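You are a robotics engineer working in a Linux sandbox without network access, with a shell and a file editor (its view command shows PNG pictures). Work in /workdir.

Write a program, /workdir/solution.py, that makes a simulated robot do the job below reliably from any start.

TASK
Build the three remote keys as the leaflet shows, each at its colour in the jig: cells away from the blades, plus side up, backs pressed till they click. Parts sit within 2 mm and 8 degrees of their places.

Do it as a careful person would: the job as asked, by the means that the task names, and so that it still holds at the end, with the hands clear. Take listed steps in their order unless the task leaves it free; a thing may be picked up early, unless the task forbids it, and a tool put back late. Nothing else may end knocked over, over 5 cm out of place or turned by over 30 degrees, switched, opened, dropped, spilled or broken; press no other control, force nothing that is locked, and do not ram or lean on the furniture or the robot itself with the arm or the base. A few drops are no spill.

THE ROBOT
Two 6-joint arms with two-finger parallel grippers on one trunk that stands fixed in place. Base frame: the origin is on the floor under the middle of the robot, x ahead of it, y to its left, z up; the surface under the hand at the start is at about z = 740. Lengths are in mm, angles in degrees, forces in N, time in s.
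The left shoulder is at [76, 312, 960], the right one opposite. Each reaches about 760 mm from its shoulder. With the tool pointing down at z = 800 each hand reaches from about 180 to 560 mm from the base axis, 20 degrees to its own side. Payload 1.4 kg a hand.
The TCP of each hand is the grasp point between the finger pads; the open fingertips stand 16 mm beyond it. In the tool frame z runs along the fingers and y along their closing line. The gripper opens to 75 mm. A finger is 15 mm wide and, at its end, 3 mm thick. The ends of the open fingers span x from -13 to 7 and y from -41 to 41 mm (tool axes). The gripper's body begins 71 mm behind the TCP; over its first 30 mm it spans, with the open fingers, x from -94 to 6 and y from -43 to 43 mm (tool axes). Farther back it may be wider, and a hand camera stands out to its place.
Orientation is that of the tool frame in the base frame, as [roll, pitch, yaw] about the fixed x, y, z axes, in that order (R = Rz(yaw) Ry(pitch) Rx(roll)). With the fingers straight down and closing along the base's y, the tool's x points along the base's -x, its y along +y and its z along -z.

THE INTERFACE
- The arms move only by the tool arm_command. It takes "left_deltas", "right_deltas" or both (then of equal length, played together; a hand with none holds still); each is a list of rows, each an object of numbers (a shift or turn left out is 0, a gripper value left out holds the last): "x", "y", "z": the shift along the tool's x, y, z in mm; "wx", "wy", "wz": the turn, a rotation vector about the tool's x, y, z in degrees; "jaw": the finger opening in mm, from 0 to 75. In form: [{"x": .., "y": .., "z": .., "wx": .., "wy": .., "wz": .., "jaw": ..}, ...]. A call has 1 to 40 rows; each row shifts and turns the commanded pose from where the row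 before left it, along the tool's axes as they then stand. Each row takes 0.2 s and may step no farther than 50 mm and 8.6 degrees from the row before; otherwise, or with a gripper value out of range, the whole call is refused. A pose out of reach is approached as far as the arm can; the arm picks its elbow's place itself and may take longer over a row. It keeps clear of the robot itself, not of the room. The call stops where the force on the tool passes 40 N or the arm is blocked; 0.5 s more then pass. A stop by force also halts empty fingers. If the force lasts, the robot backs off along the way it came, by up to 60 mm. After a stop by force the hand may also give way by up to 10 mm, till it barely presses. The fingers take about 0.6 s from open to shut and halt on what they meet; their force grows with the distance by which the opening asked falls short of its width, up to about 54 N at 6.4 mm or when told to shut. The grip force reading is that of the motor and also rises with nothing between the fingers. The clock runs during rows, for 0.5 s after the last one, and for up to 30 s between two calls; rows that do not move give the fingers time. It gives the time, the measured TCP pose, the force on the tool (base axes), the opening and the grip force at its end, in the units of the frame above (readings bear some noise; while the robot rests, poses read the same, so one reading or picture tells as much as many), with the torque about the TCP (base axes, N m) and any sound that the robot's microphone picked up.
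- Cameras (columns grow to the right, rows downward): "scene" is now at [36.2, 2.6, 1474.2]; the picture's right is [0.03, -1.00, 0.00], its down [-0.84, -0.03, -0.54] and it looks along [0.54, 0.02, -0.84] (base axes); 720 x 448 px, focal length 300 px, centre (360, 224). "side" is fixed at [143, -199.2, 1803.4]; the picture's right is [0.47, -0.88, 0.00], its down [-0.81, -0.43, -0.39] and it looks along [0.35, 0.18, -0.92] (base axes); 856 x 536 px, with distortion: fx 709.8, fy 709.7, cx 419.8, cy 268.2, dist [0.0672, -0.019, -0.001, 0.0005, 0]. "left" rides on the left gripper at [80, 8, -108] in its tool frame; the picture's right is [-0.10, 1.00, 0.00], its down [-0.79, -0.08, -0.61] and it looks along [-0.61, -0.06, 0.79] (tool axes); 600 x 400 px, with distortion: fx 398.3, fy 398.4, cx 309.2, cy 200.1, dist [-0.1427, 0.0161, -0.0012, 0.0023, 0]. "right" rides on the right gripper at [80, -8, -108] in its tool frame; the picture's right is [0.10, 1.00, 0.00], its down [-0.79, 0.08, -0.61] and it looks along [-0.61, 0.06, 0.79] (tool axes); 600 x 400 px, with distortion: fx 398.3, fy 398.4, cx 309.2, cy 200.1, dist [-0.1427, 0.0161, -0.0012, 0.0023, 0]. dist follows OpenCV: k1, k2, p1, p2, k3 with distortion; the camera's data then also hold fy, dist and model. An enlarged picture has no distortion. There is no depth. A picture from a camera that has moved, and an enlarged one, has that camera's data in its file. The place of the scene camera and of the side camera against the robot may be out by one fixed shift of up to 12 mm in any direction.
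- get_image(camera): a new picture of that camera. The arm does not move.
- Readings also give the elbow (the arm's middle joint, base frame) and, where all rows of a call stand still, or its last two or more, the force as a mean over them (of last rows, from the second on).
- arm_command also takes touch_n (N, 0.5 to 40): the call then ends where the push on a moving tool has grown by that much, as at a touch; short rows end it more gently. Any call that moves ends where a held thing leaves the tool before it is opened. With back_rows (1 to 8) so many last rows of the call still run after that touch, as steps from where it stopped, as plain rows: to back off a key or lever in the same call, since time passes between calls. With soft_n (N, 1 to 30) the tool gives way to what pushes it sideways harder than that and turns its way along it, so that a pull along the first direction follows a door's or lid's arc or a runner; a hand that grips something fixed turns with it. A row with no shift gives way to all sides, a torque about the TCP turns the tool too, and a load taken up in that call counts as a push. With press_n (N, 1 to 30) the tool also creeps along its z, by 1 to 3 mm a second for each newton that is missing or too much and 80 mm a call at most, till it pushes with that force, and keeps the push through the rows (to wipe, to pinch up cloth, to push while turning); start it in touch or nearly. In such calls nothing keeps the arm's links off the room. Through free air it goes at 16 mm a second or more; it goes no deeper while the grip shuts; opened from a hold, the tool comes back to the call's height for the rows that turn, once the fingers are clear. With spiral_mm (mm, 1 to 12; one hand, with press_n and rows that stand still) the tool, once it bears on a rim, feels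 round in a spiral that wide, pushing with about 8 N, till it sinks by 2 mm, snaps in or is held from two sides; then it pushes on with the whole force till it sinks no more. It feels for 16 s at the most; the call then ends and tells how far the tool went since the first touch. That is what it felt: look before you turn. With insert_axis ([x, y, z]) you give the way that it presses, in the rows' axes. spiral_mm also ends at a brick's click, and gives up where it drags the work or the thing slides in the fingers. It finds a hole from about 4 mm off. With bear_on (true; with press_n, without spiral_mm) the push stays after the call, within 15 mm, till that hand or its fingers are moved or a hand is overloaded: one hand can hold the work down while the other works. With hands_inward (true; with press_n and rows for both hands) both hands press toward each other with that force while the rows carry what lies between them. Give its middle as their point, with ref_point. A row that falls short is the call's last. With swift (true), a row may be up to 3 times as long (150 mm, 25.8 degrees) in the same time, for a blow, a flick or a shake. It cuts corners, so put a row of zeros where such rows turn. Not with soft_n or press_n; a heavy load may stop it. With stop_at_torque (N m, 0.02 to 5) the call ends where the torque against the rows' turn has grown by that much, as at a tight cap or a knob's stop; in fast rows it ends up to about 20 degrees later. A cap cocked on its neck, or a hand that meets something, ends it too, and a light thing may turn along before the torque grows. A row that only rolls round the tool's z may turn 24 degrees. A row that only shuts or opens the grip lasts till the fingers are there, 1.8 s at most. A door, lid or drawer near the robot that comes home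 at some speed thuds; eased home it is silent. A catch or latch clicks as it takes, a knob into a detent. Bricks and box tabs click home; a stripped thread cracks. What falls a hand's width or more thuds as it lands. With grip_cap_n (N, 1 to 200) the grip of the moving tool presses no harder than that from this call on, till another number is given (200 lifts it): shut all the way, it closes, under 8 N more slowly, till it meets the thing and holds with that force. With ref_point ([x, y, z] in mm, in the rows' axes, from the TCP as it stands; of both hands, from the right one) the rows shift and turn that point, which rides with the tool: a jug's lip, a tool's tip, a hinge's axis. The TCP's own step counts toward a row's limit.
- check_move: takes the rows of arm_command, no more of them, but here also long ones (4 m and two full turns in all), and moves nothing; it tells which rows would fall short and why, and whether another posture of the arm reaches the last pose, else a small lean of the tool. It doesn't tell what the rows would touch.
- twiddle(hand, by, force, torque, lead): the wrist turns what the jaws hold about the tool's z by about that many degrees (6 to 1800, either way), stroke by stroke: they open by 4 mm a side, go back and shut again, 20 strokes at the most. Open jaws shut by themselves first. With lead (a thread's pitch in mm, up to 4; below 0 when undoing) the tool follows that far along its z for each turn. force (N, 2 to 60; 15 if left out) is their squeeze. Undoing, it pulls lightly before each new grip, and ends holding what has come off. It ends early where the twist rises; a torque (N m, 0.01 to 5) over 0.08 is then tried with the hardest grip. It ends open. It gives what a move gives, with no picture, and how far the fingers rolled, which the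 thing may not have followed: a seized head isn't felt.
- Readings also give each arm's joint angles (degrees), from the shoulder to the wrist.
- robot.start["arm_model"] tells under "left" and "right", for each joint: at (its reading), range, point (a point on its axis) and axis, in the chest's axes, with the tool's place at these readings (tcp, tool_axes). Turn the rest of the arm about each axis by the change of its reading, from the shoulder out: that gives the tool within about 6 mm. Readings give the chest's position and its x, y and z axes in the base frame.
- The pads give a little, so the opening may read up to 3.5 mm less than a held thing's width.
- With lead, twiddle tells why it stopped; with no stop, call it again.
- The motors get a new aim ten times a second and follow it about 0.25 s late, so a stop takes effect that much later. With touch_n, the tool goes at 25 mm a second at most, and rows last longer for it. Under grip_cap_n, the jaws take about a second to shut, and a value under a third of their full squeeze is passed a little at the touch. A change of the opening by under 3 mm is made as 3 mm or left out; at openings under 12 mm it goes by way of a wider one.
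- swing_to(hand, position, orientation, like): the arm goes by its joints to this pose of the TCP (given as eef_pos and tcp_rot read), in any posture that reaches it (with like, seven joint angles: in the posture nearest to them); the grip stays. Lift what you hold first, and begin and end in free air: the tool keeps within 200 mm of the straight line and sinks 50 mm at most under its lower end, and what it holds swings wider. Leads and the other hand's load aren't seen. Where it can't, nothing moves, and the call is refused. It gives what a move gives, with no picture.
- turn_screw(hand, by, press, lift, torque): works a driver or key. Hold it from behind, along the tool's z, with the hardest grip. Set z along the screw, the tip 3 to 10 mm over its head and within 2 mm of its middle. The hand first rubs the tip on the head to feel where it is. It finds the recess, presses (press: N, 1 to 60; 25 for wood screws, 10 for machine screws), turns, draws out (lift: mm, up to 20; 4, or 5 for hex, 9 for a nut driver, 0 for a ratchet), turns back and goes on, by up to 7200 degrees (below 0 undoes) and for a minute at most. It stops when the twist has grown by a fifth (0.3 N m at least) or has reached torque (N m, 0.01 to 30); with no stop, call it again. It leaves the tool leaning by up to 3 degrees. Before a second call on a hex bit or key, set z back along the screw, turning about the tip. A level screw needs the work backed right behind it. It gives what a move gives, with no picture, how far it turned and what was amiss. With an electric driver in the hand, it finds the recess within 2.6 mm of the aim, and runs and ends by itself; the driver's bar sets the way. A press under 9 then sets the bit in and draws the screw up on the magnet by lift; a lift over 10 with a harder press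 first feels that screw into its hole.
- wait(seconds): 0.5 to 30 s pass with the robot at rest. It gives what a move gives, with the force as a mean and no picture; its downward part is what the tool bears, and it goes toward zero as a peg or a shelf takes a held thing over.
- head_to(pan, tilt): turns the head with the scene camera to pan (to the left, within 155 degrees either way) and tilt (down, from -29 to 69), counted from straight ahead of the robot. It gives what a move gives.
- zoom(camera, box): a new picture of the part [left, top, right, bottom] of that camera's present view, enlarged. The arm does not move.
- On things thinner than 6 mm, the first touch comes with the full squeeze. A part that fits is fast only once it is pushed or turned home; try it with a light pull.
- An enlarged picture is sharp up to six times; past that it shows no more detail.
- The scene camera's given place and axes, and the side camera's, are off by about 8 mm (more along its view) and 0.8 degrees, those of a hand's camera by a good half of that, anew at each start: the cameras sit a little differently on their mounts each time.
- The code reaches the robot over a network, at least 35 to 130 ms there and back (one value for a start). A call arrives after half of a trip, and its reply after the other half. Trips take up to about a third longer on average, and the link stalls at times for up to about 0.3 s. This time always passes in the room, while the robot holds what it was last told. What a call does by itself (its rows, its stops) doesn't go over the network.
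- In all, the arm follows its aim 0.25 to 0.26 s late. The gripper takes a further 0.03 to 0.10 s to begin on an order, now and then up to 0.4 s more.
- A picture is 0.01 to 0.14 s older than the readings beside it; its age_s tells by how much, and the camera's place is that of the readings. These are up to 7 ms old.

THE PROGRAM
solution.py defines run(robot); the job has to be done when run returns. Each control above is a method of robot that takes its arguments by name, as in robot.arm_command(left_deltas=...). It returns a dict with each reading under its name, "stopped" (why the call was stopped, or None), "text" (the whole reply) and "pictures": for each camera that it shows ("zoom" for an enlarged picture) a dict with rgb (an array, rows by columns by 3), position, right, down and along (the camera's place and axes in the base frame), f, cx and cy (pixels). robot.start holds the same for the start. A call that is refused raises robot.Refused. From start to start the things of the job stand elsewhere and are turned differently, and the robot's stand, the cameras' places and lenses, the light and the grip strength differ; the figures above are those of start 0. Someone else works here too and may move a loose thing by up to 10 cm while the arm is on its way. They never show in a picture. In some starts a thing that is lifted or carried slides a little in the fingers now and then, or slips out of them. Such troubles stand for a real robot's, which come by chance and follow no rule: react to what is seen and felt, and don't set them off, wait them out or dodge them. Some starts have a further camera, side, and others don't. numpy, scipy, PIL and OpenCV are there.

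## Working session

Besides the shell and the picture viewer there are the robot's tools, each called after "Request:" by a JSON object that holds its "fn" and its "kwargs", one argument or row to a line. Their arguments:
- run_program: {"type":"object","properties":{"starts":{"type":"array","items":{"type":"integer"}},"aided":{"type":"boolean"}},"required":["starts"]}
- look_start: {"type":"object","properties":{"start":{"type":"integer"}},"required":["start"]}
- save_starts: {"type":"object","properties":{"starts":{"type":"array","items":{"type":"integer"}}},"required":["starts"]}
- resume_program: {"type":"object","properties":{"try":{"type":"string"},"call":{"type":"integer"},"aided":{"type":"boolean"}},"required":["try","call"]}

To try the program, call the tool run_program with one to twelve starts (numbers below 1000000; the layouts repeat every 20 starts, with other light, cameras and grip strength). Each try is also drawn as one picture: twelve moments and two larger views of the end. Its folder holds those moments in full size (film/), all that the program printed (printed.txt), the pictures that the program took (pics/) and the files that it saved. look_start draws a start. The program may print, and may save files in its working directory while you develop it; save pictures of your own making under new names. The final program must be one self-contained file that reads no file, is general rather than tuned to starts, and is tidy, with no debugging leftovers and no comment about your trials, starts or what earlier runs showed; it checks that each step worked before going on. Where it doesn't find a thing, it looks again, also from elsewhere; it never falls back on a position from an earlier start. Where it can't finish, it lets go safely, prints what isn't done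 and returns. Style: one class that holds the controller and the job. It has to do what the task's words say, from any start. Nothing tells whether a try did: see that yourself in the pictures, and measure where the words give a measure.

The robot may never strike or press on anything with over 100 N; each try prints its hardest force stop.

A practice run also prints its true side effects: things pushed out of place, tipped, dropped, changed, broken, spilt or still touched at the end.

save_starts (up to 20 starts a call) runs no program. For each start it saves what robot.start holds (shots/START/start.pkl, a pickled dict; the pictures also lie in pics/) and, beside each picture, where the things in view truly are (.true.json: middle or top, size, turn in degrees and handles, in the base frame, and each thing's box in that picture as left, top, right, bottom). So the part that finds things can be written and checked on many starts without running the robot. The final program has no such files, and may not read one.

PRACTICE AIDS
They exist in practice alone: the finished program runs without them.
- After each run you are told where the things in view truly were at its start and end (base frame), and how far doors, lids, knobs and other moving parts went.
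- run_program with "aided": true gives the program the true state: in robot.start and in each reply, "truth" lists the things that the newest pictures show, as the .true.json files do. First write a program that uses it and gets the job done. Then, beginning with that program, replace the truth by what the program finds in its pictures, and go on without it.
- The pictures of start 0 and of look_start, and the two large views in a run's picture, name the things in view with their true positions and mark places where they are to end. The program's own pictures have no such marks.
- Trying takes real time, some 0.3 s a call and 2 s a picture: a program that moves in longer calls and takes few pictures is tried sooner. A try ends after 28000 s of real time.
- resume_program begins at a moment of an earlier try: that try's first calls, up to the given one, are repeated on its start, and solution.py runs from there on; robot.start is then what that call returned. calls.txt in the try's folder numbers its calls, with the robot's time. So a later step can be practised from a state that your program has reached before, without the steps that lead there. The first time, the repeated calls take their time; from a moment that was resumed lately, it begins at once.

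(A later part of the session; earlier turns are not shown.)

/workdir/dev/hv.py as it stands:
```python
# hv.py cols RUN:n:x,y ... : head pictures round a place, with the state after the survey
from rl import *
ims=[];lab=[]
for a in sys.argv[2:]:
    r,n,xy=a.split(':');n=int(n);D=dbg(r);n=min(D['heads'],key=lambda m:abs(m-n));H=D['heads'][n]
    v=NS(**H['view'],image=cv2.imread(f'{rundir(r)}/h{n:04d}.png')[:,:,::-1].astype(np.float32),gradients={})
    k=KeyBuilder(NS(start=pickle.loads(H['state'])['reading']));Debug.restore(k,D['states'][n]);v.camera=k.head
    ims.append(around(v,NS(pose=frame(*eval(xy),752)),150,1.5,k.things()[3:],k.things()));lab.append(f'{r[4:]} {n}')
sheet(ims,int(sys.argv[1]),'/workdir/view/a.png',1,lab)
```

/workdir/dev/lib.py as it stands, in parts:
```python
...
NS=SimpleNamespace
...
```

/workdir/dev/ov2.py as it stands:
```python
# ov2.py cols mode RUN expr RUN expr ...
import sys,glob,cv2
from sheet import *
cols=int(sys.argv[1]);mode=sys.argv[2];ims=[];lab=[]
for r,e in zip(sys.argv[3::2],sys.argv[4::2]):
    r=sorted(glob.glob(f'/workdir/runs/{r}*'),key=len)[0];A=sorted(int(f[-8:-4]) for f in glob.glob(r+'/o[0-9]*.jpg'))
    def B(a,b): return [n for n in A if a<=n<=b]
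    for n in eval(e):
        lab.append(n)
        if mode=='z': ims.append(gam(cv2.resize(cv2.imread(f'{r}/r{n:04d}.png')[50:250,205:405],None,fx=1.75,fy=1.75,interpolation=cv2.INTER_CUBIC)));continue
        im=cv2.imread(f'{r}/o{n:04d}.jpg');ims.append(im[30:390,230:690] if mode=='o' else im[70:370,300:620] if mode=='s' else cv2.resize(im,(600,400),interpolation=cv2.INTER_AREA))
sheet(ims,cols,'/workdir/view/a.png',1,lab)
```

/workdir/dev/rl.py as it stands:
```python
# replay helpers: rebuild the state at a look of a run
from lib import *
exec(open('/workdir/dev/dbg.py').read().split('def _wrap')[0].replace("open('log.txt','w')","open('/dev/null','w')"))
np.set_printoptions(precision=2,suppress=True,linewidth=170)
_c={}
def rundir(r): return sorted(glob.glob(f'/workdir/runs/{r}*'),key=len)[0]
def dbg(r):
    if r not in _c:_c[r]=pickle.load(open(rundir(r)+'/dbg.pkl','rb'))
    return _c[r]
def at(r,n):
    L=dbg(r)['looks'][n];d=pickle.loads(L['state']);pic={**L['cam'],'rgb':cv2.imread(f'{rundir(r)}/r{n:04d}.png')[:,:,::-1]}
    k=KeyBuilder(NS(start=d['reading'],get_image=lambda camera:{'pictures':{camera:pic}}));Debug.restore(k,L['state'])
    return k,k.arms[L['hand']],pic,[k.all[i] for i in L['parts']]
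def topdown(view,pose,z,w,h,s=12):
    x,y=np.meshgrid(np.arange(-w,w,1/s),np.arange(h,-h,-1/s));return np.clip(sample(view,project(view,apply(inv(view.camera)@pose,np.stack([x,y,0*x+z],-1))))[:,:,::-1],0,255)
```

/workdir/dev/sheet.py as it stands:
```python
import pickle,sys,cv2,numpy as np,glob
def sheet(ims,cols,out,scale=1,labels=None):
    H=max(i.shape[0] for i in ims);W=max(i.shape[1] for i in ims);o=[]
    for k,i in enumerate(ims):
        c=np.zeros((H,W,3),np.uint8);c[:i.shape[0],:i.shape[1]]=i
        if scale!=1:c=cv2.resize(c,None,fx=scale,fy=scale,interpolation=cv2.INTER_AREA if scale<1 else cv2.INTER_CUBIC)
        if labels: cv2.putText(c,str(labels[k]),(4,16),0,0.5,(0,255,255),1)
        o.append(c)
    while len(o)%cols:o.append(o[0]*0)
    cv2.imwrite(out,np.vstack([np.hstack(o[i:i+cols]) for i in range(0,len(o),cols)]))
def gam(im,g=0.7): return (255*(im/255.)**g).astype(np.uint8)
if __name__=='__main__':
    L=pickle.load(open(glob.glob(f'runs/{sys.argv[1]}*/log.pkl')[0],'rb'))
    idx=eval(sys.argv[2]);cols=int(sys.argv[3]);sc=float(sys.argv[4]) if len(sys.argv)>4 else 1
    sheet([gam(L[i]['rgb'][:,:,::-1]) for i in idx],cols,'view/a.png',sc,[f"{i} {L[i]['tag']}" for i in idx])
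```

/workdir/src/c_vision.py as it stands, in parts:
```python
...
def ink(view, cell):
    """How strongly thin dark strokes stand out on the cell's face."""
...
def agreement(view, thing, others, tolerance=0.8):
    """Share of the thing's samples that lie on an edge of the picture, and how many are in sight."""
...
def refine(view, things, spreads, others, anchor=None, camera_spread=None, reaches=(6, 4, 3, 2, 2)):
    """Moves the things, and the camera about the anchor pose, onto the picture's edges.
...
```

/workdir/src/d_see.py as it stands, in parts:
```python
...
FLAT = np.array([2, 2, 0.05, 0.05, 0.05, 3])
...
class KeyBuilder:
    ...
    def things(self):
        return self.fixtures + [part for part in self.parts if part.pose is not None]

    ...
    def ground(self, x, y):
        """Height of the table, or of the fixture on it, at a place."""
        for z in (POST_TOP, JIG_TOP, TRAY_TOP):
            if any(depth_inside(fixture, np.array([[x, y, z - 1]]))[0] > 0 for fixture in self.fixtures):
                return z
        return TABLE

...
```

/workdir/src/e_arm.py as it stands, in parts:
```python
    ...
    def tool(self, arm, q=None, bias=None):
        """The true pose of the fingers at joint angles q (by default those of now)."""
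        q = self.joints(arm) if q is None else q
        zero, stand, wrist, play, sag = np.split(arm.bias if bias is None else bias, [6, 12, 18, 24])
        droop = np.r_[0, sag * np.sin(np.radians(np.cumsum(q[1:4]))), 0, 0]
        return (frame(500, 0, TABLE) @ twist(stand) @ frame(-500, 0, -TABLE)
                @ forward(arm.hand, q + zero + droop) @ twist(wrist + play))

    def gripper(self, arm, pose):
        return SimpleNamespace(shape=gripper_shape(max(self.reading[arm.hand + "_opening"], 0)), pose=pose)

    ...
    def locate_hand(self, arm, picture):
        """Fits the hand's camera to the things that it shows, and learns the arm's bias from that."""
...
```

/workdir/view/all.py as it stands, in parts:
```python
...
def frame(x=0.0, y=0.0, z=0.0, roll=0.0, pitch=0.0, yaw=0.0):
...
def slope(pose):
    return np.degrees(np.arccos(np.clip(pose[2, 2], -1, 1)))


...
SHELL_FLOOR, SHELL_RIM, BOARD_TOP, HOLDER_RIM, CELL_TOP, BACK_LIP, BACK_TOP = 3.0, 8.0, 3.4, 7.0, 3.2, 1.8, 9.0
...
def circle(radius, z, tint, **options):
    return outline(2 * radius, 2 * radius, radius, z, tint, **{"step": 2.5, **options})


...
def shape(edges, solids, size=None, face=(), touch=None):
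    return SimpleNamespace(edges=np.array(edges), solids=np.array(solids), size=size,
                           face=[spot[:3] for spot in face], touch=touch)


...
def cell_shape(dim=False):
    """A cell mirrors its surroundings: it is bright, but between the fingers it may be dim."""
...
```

View /workdir/view/a.png

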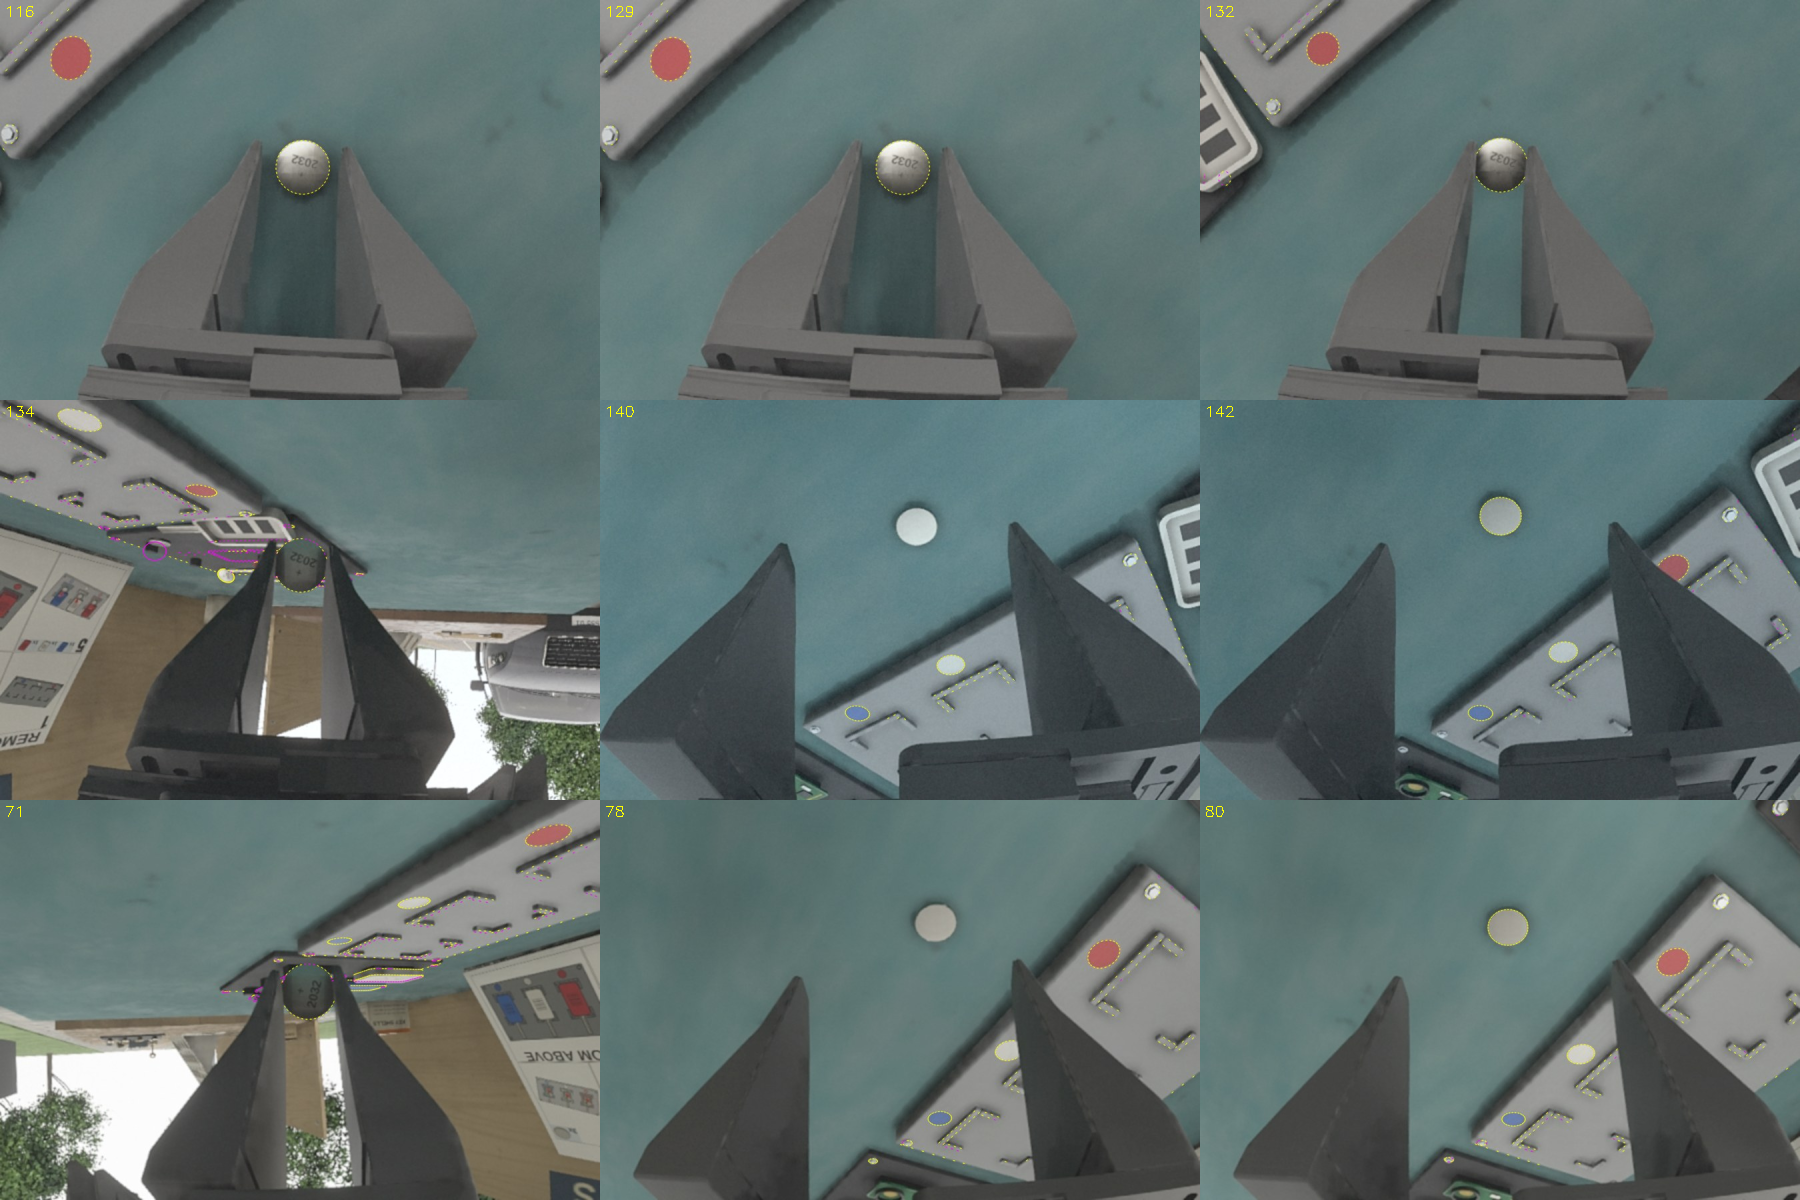

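```bash
cd /workdir/dev; export OMP_NUM_THREADS=1; ./lg 033_start41 216 262 'servo\|jaw\|held' | cut -c1-150;./lg 033_start41 290 340 'servo\|jaw\|held' | cut -c1-150; ./lg 033_start45 330 440 'servo\|jaw\|held' | cut -c1-150; ./lg 033_start42 20 70 'servo\|jaw\|held' | cut -c1-150; python3 - <<'E'
from rl import *
# apparent radius of the cell's face, camera placed by the fixtures alone
for r in('033_start41','033_start45','032_start42','032_start41'):
  o=[]
  for n,L in dbg(r)['looks'].items():
    if L['parts'] and L['parts'][0]>=9 and L['share'] and L['share'][1]>250:
        k,arm,pic,(p,)=at(r,n)
        if slope(p.pose)>8: continue
        T=p.pose;p.pose=None;v=k.locate_hand(arm,pic);ot=k.things()+[k.gripper(arm,k.tool(arm))];S=[]
        R=np.arange(9.2,10.4,.1)
        for rad in R:
            t=NS(pose=frame(*T[:2,3],k.ground(*T[:2,3])),shape=shape(circle(rad,CELL_TOP,'white',step=1.6,either=True),cell_shape().solids*0+[0,0,0,1]));refine(v,[t],[FLAT],ot);S.append(agreement(v,t,ot,.4)[0])
        if max(S)>.6:o.append('%.1f%s'%(R[np.argmax(S)],'+' if ink(v,t)>.04 else '-'))
  print(r,*o)
E
python3 ov2.py 3 f 033_start41 "[358,397]+B(20,73)[-1:]"
```

```text
219 servo 1 left [0 0.4 -0.2 0.2 0.3 0.1] F [-2.1 6.5 1.9]
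232 servo 12 left [0.5 0 2.9 0.3 -0.6 -0.2] F [-1.1 0 2.9]
245 servo 12 left [0.3 0.3 2.7 0.4 -0.2 -0.3] F [-3.6 -0.7 6.3]
258 servo 12 left [0.3 -0.1 3.3 0.8 -0.2 -0.4] F [-2.6 -5.8 5.4]
260 jaw 16.5 18.7 19.9
262 look l cam 0.96/83/1 jump 1.3 0.3 held 0.70 [6.4 0 -19.6 -24.1 25.8 134.9] at [338.2 2.0 786.4 0.8 0 13.2]
296 servo 4 left [0.1 0.1 -1.0 -0.2 0 0.3] F [-2.5 4.3 1.0]
309 servo 12 left [1.5 -0.8 1.8 0 -0.3 -0.5] F [-0.8 -6.9 5.0]
322 servo 12 left [0.4 -1.2 1.5 -0.2 -0.2 -0.2] F [-1.4 -3.5 4.6]
335 servo 12 left [1.1 -1.0 2.0 0 -0.4 -0.3] F [-1.9 -2.9 5.7]
337 jaw 16.5 18.4 19.7
339 look l cam 0.95/113/1 jump 0.8 0.3 held 0.99 [4.8 -0.2 -20.3 -16.2 30.5 142.0] at [343.4 82.6 784.9 4.3 2.1 36.7]
334 servo 1 left [1.1 0.2 -0.6 0.6 -0.2 -0.3] F [0.4 -2.0 2.7]
347 servo 12 left [2.3 -1.2 3.6 -0.7 -0.8 0.4] F [-0.7 3.1 5.5]
360 servo 12 left [0.9 -1.0 4.2 -0.7 -0.4 0.3] F [-0.7 -3.3 5.1]
373 servo 12 left [1.0 -1.2 4.1 -0.5 -0.5 0.1] F [0.5 2.4 7.3]
375 jaw 16.5 18.8 14.8
377 look r cam 0.94/62/1 jump 1.0 0.3 held 0.91 [11.3 0.2 -24.4 -16.3 26.2 147.3] at [333.3 10.5 779.8 1.1 -4.1 -73.6]
379 look r cam 0.72/263/1 jump 1.1 0.4 held 0.66 [11.2 0.3 -24.4 -16.3 26.2 147.3] at [361.5 32.4 798.0 -63.9 58.7 172.9]
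381 servo 2 left [1.8 0.2 0.5 0.4 -0.4 -0.1] F [1.7 0.6 -3.4]
397 servo 2 left [0.0 -0.2 -1.1 0.3 0 0.3] F [1.1 1.5 -0.2]
410 servo 12 left [0.8 -1.4 2.2 -0.1 -0.3 -0.1] F [-2.8 2.5 5.0]
423 servo 12 left [0.6 -0.5 3.0 -0.2 0.1 0.2] F [-2.7 -7.3 4.3]
436 servo 12 left [0.8 0 2.6 -0.4 -0.4 0.2] F [-1.3 5.4 5.2]
438 jaw 16.5 18.5 14.2
440 look r cam 0.97/64/1 jump 0.4 0.2 held 0.97 [6.5 0 -18.6 -19.0 29.3 144.8] at [338.1 16.0 786.3 -0.2 0 -77.3]
26 servo 1 left [0.1 1.0 0.2 0.1 -0.1 -0.0] F [1.0 0 -1.2]
39 servo 12 left [1.3 -0.4 1.2 -0.2 -0.5 0.2] F [2.9 1.0 2.2]
52 servo 12 left [0.7 -0.5 1.9 -0.3 -0.3 0.1] F [0.9 2.2 3.3]
65 servo 12 left [0.9 -0.1 2.2 0 -0.3 0.1] F [-0.9 0.7 2.7]
67 jaw 16.5 18.5 21.9
69 look l cam 0.92/290/1 jump 0.9 0.2 held 0.65 [6.0 0 -18.1 30.2 16.5 -115.6] at [582.9 265.3 788.6 -0.2 0.1 -14.4]
033_start41 10.0+ 10.1+ 10.0+ 10.0+ 10.0+ 10.0+ 10.0+ 10.0+
033_start45 10.0+ 10.0+
032_start42 10.0+ 10.0+ 9.9+ 9.9+ 9.6- 9.4- 9.6- 10.0- 9.6- 9.6- 9.6- 9.6- 9.8- 9.5-
032_start41 9.6-
```

View /workdir/view/a.png

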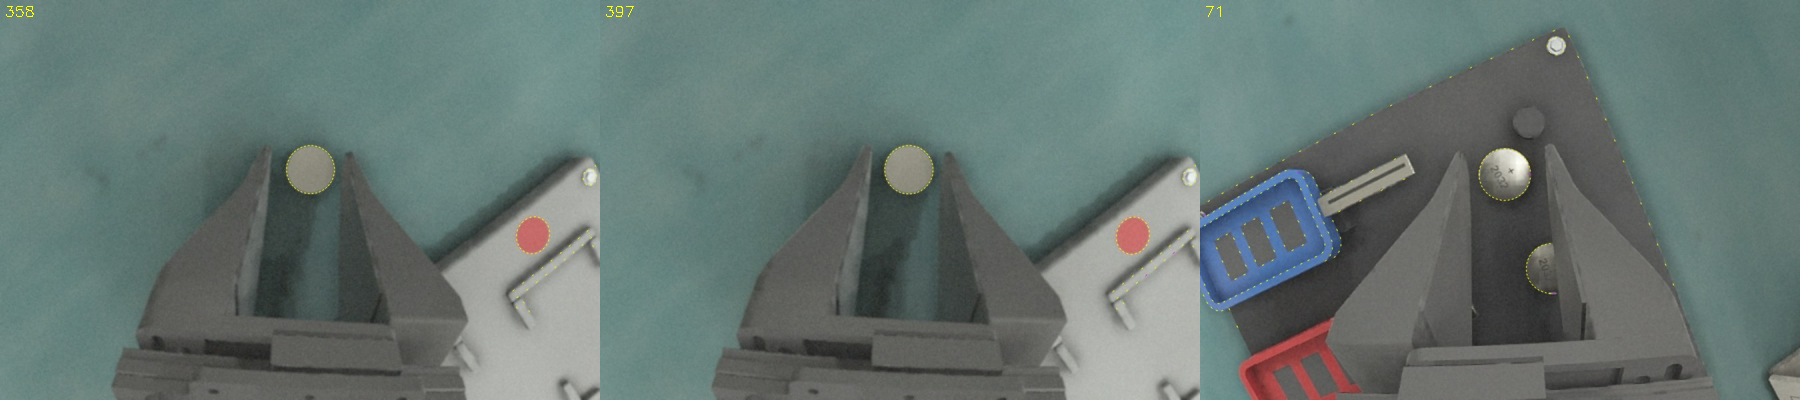

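```bash
cd /workdir/dev; export OMP_NUM_THREADS=1; ./lg 032_start41 341 360 | cut -c1-150; ./lg 032_start42 815 862 | cut -c1-150;  python3 ov2.py 3 f 032_start41 "B(341,356)[-3:]" 032_start42 "B(815,837)[-2:]+[861]"
```

```text
341 FIT_PART board white
341 plan 25 right turn 0 tool [453.6 -313.7 775.1 0 0 -73.8] w 24.8 0.3s
341 plan 27 right turn 0 tool [332.2 -150.6 760.1 0 0 -71.8] w 24.8 0.5s
341 PICK board4 
341 plan 25 right turn 0 tool [453.6 -313.7 775.1 0 0 -73.8] w 24.8 0.3s
343 look r cam 0.87/208/1 jump 0.4 0 board 0.89 [468.7 -314.2 755.0 0 0 -1.7]F
345 look r cam 0.80/216/1 jump 0.1 0.1 board 0.82 [468.7 -314.2 755.0 0 0 -1.7]F
347 servo 2 left [-1.1 0.1 -0.8 0.2 0.4 -0.1] F [0.1 0.1 -1.4]
348 look r cam 0.79/206/1 jump 0.3 0 board 0.77 [468.8 -314.2 755.0 0 0 -1.7]F
349 servo 1 left [-0.3 0.2 -0.2 0.2 -0.2 -0.0] F [-0.2 0.4 1.3]
350 look r cam 0.75/184/1 jump 0.1 0.1 board 0.72 [468.8 -314.2 755.0 0 0 -1.7]F
350 servo 0 left [-0.3 0.1 -0.2 0.1 -0.2 -0.0] F [-0.2 0.4 1.3]
351 jaw 19.3 23.3 31.6
352 STOPPED stopped in row 2 (right hand): the force on the tool passed its limit at 40 N (the readings are from after the stop); the commanded pose i
355 TROUBLE pick stopped in row 2 (right hand): the force on the tool passed its limit at 40 N (the readings are from after the stop); the commanded p
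355 TROUBLE fit_part stopped in row 2 (right hand): the force on the tool passed its limit at 40 N (the readings are from after the stop); the command
355 RECOVER
355 SET_DOWN right 
357 look r cam 0.82/472/1 jump 0.9 0.2 held 0.71 [5.3 14.6 -20.2 0.3 -1.1 75.0] at [348.2 0.6 794.1 0.5 -1.6 18.2]
358 servo 1 left [-1.8 -1.4 0.8 -0.3 0.2 0.5] F [1.5 2.0 0.2]
359 look r cam 0.88/182/1 jump 0.5 0.1 held 0.68 [5.3 14.6 -20.2 0.3 -1.1 75.0] at [345.9 -2.3 752.4 -0.3 0.4 15.8]
360 servo 1 left [-3.1 -2.3 -0.1 -0.5 0.5 0.4] F [-2.5 -2.7 3.0]
360 LET_GO right 8
815 FIT_PART back white
815 plan 60 right turn 0 tool [558.5 -227.0 769.0 0.2 3.0 -93.0] w 68 0.1s
815 PICK back7 
815 plan 60 right turn 0 tool [558.5 -227.0 769.0 0.2 3.0 -93.0] w 68 0.1s
817 look r cam 0.82/131/1 jump 1.4 0.2 back 0.92 [558.0 -221.9 750.9 -17.5 -0.8 176.7]
819 look r cam 0.89/184/1 jump 0.5 0.2 back 0.88 [557.9 -221.9 750.9 -17.5 -0.8 176.7]
822 servo 3 left [-1.1 -0.8 -0.4 0 0.3 -0.1] F [-9.2 0.4 0.3]
823 look r cam 0.87/182/1 jump 1.1 0.2 back 0.87 [557.9 -221.9 750.9 -17.5 -0.8 176.7]
829 servo 6 left [0.6 -0.1 0.2 0 0.1 0.1] F [6.0 1.6 -1.5]
830 look r cam 0.86/180/1 jump 1.5 0.2 back 0.87 [557.9 -222.0 750.9 -17.4 -0.8 176.7]
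830 servo 0 left [-0.8 0.2 -0.6 0.2 0.2 0.1] F [6.0 1.6 -1.5]
831 jaw 64.5 67.1 28.3
833 look r cam 0.85/103/1 jump 0.9 0.4 held 0.82 [-3.4 0 -19.5 -14.7 0.2 -90.0] at [559.2 -222.0 791.1 -17.0 -0.2 176.8]
834 STOPPED stopped in row 7 (right hand): the held thing left the tool; the commanded pose is now the measured one
837 TROUBLE fit_part stopped in row 7 (right hand): the held thing left the tool; the commanded pose is now the measured one
837 RECOVER
837 SURVEY
847 FIT_PART back white
847 PICK back7 
849 look r cam 0.00/0/0 jump 0.5 0.1 back LOST
849 TROUBLE pick a back is not where it was
849 TROUBLE fit_part a back is not where it was
849 RECOVER
849 SURVEY
859 FIT_PART back white
859 PICK back7 
861 look r cam 0.67/84/2 jump 2.3 1.5 back 0.66 [790.1 -598.0 740.0 0 0.0 94.9]F
861 DRAG back7
861 TROUBLE drag a pose is out of reach
861 TROUBLE pick a pose is out of reach
861 TROUBLE fit_part a pose is out of reach
861 RECOVER
861 SURVEY
```

View /workdir/view/a.png

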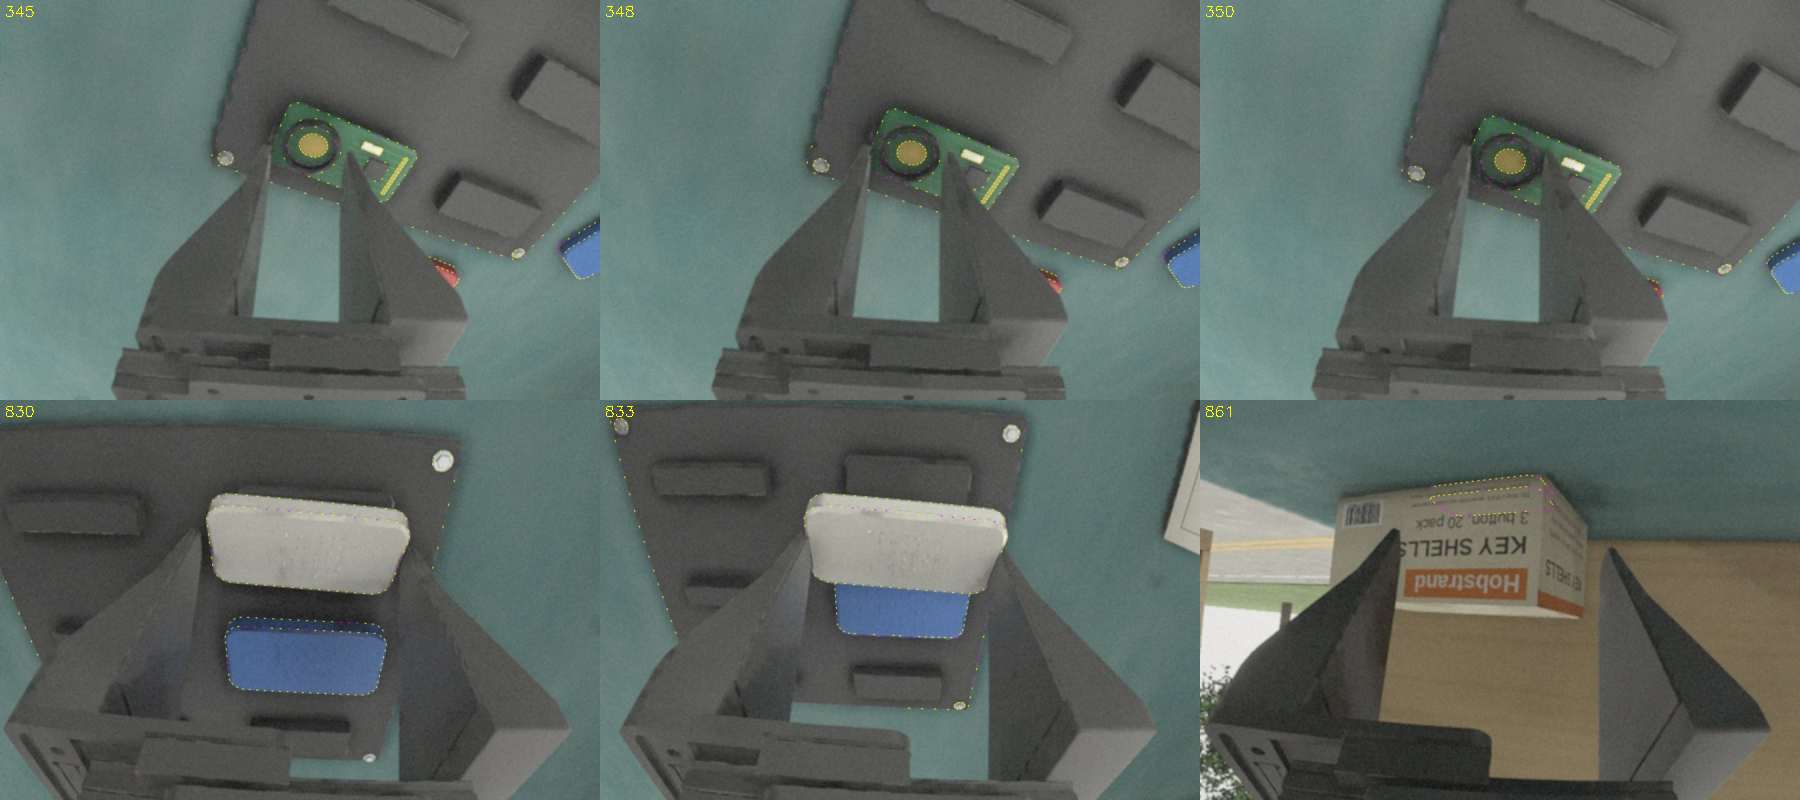

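```bash
cd /workdir/dev; export OMP_NUM_THREADS=1; python3 - <<'E'
from rl import *
D=dbg('032_start41')
for n,r,aim in D['calls']:
    if 349<=n<=355: print(n,r['time'],r['right_eef_pos'],r['right_ft_force'],r['right_joint angles'],r['right_opening'],aim['right'].round(1))
D=dbg('032_start42')
print([(t['centre'],t['tilt'],t['yaw']) for t in D['heads'][847]['truth'] if 'back' in t['name']])
E
grep -n '^ *35[12]' ../runs/032_start41/calls.txt | cut -c1-900; python3 hv.py 2 032_start42:847:500,-100 032_start42:847:500,20 032_start55:47:500,130 032_start55:687:500,20
```

```text
349 351.1 [463.2, -318.8, 776.8] [-0.2, 0.4, 1.3] [-9.3, 43.4, 0.0, 93.2, 41.2, 87.1, 60.2] 29.2 [-8.9 44.1 93.5 41.2 87.3 60.1]
351 352.8 [462.9, -318.4, 776.8] [-0.9, 0.5, 2.6] [-9.2, 43.4, 0.0, 93.2, 41.3, 87.1, 60.2] 23.3 [-8.9 44.1 93.5 41.2 87.3 60.1]
352 353.7 [471.2, -319.3, 778.5] [2.4, -0.7, -0.3] [-9.3, 43.1, 0.0, 93.0, 39.7, 86.8, 60.6] 23.5 [-9.2 37.8 90.6 47.9 87.1 60.2]
353 355.5 [464.0, -318.8, 808.1] [0.9, -0.2, -2.2] [-9.4, 40.2, 0.0, 90.7, 47.2, 86.8, 60.5] 23.3 [-9.2 37.8 90.6 47.9 87.1 60.2]
354 356.2 [464.4, -317.8, 807.3] [3.4, -0.9, 0.1] [-9.3, 40.3, 0.0, 90.7, 46.9, 86.8, 60.6] 23.3 [-9.4 40.2 90.7 47.1 86.8 60.5]
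355 357.0 [464.2, -318.3, 807.3] [0.7, -0.5, 1.1] [-9.3, 40.3, 0.0, 90.7, 47.0, 86.8, 60.6] 23.3 [-9.4 40.2 90.7 47.1 86.8 60.5]
[([481.0, 57.0, 763.0], 0, -90.0), ([527.0, -157.0, 748.0], 12, -89.0), ([550.0, -263.0, 754.0], 0, -90.0)]
351:351 352.8 s arm_command
352:352 353.7 s arm_command
```

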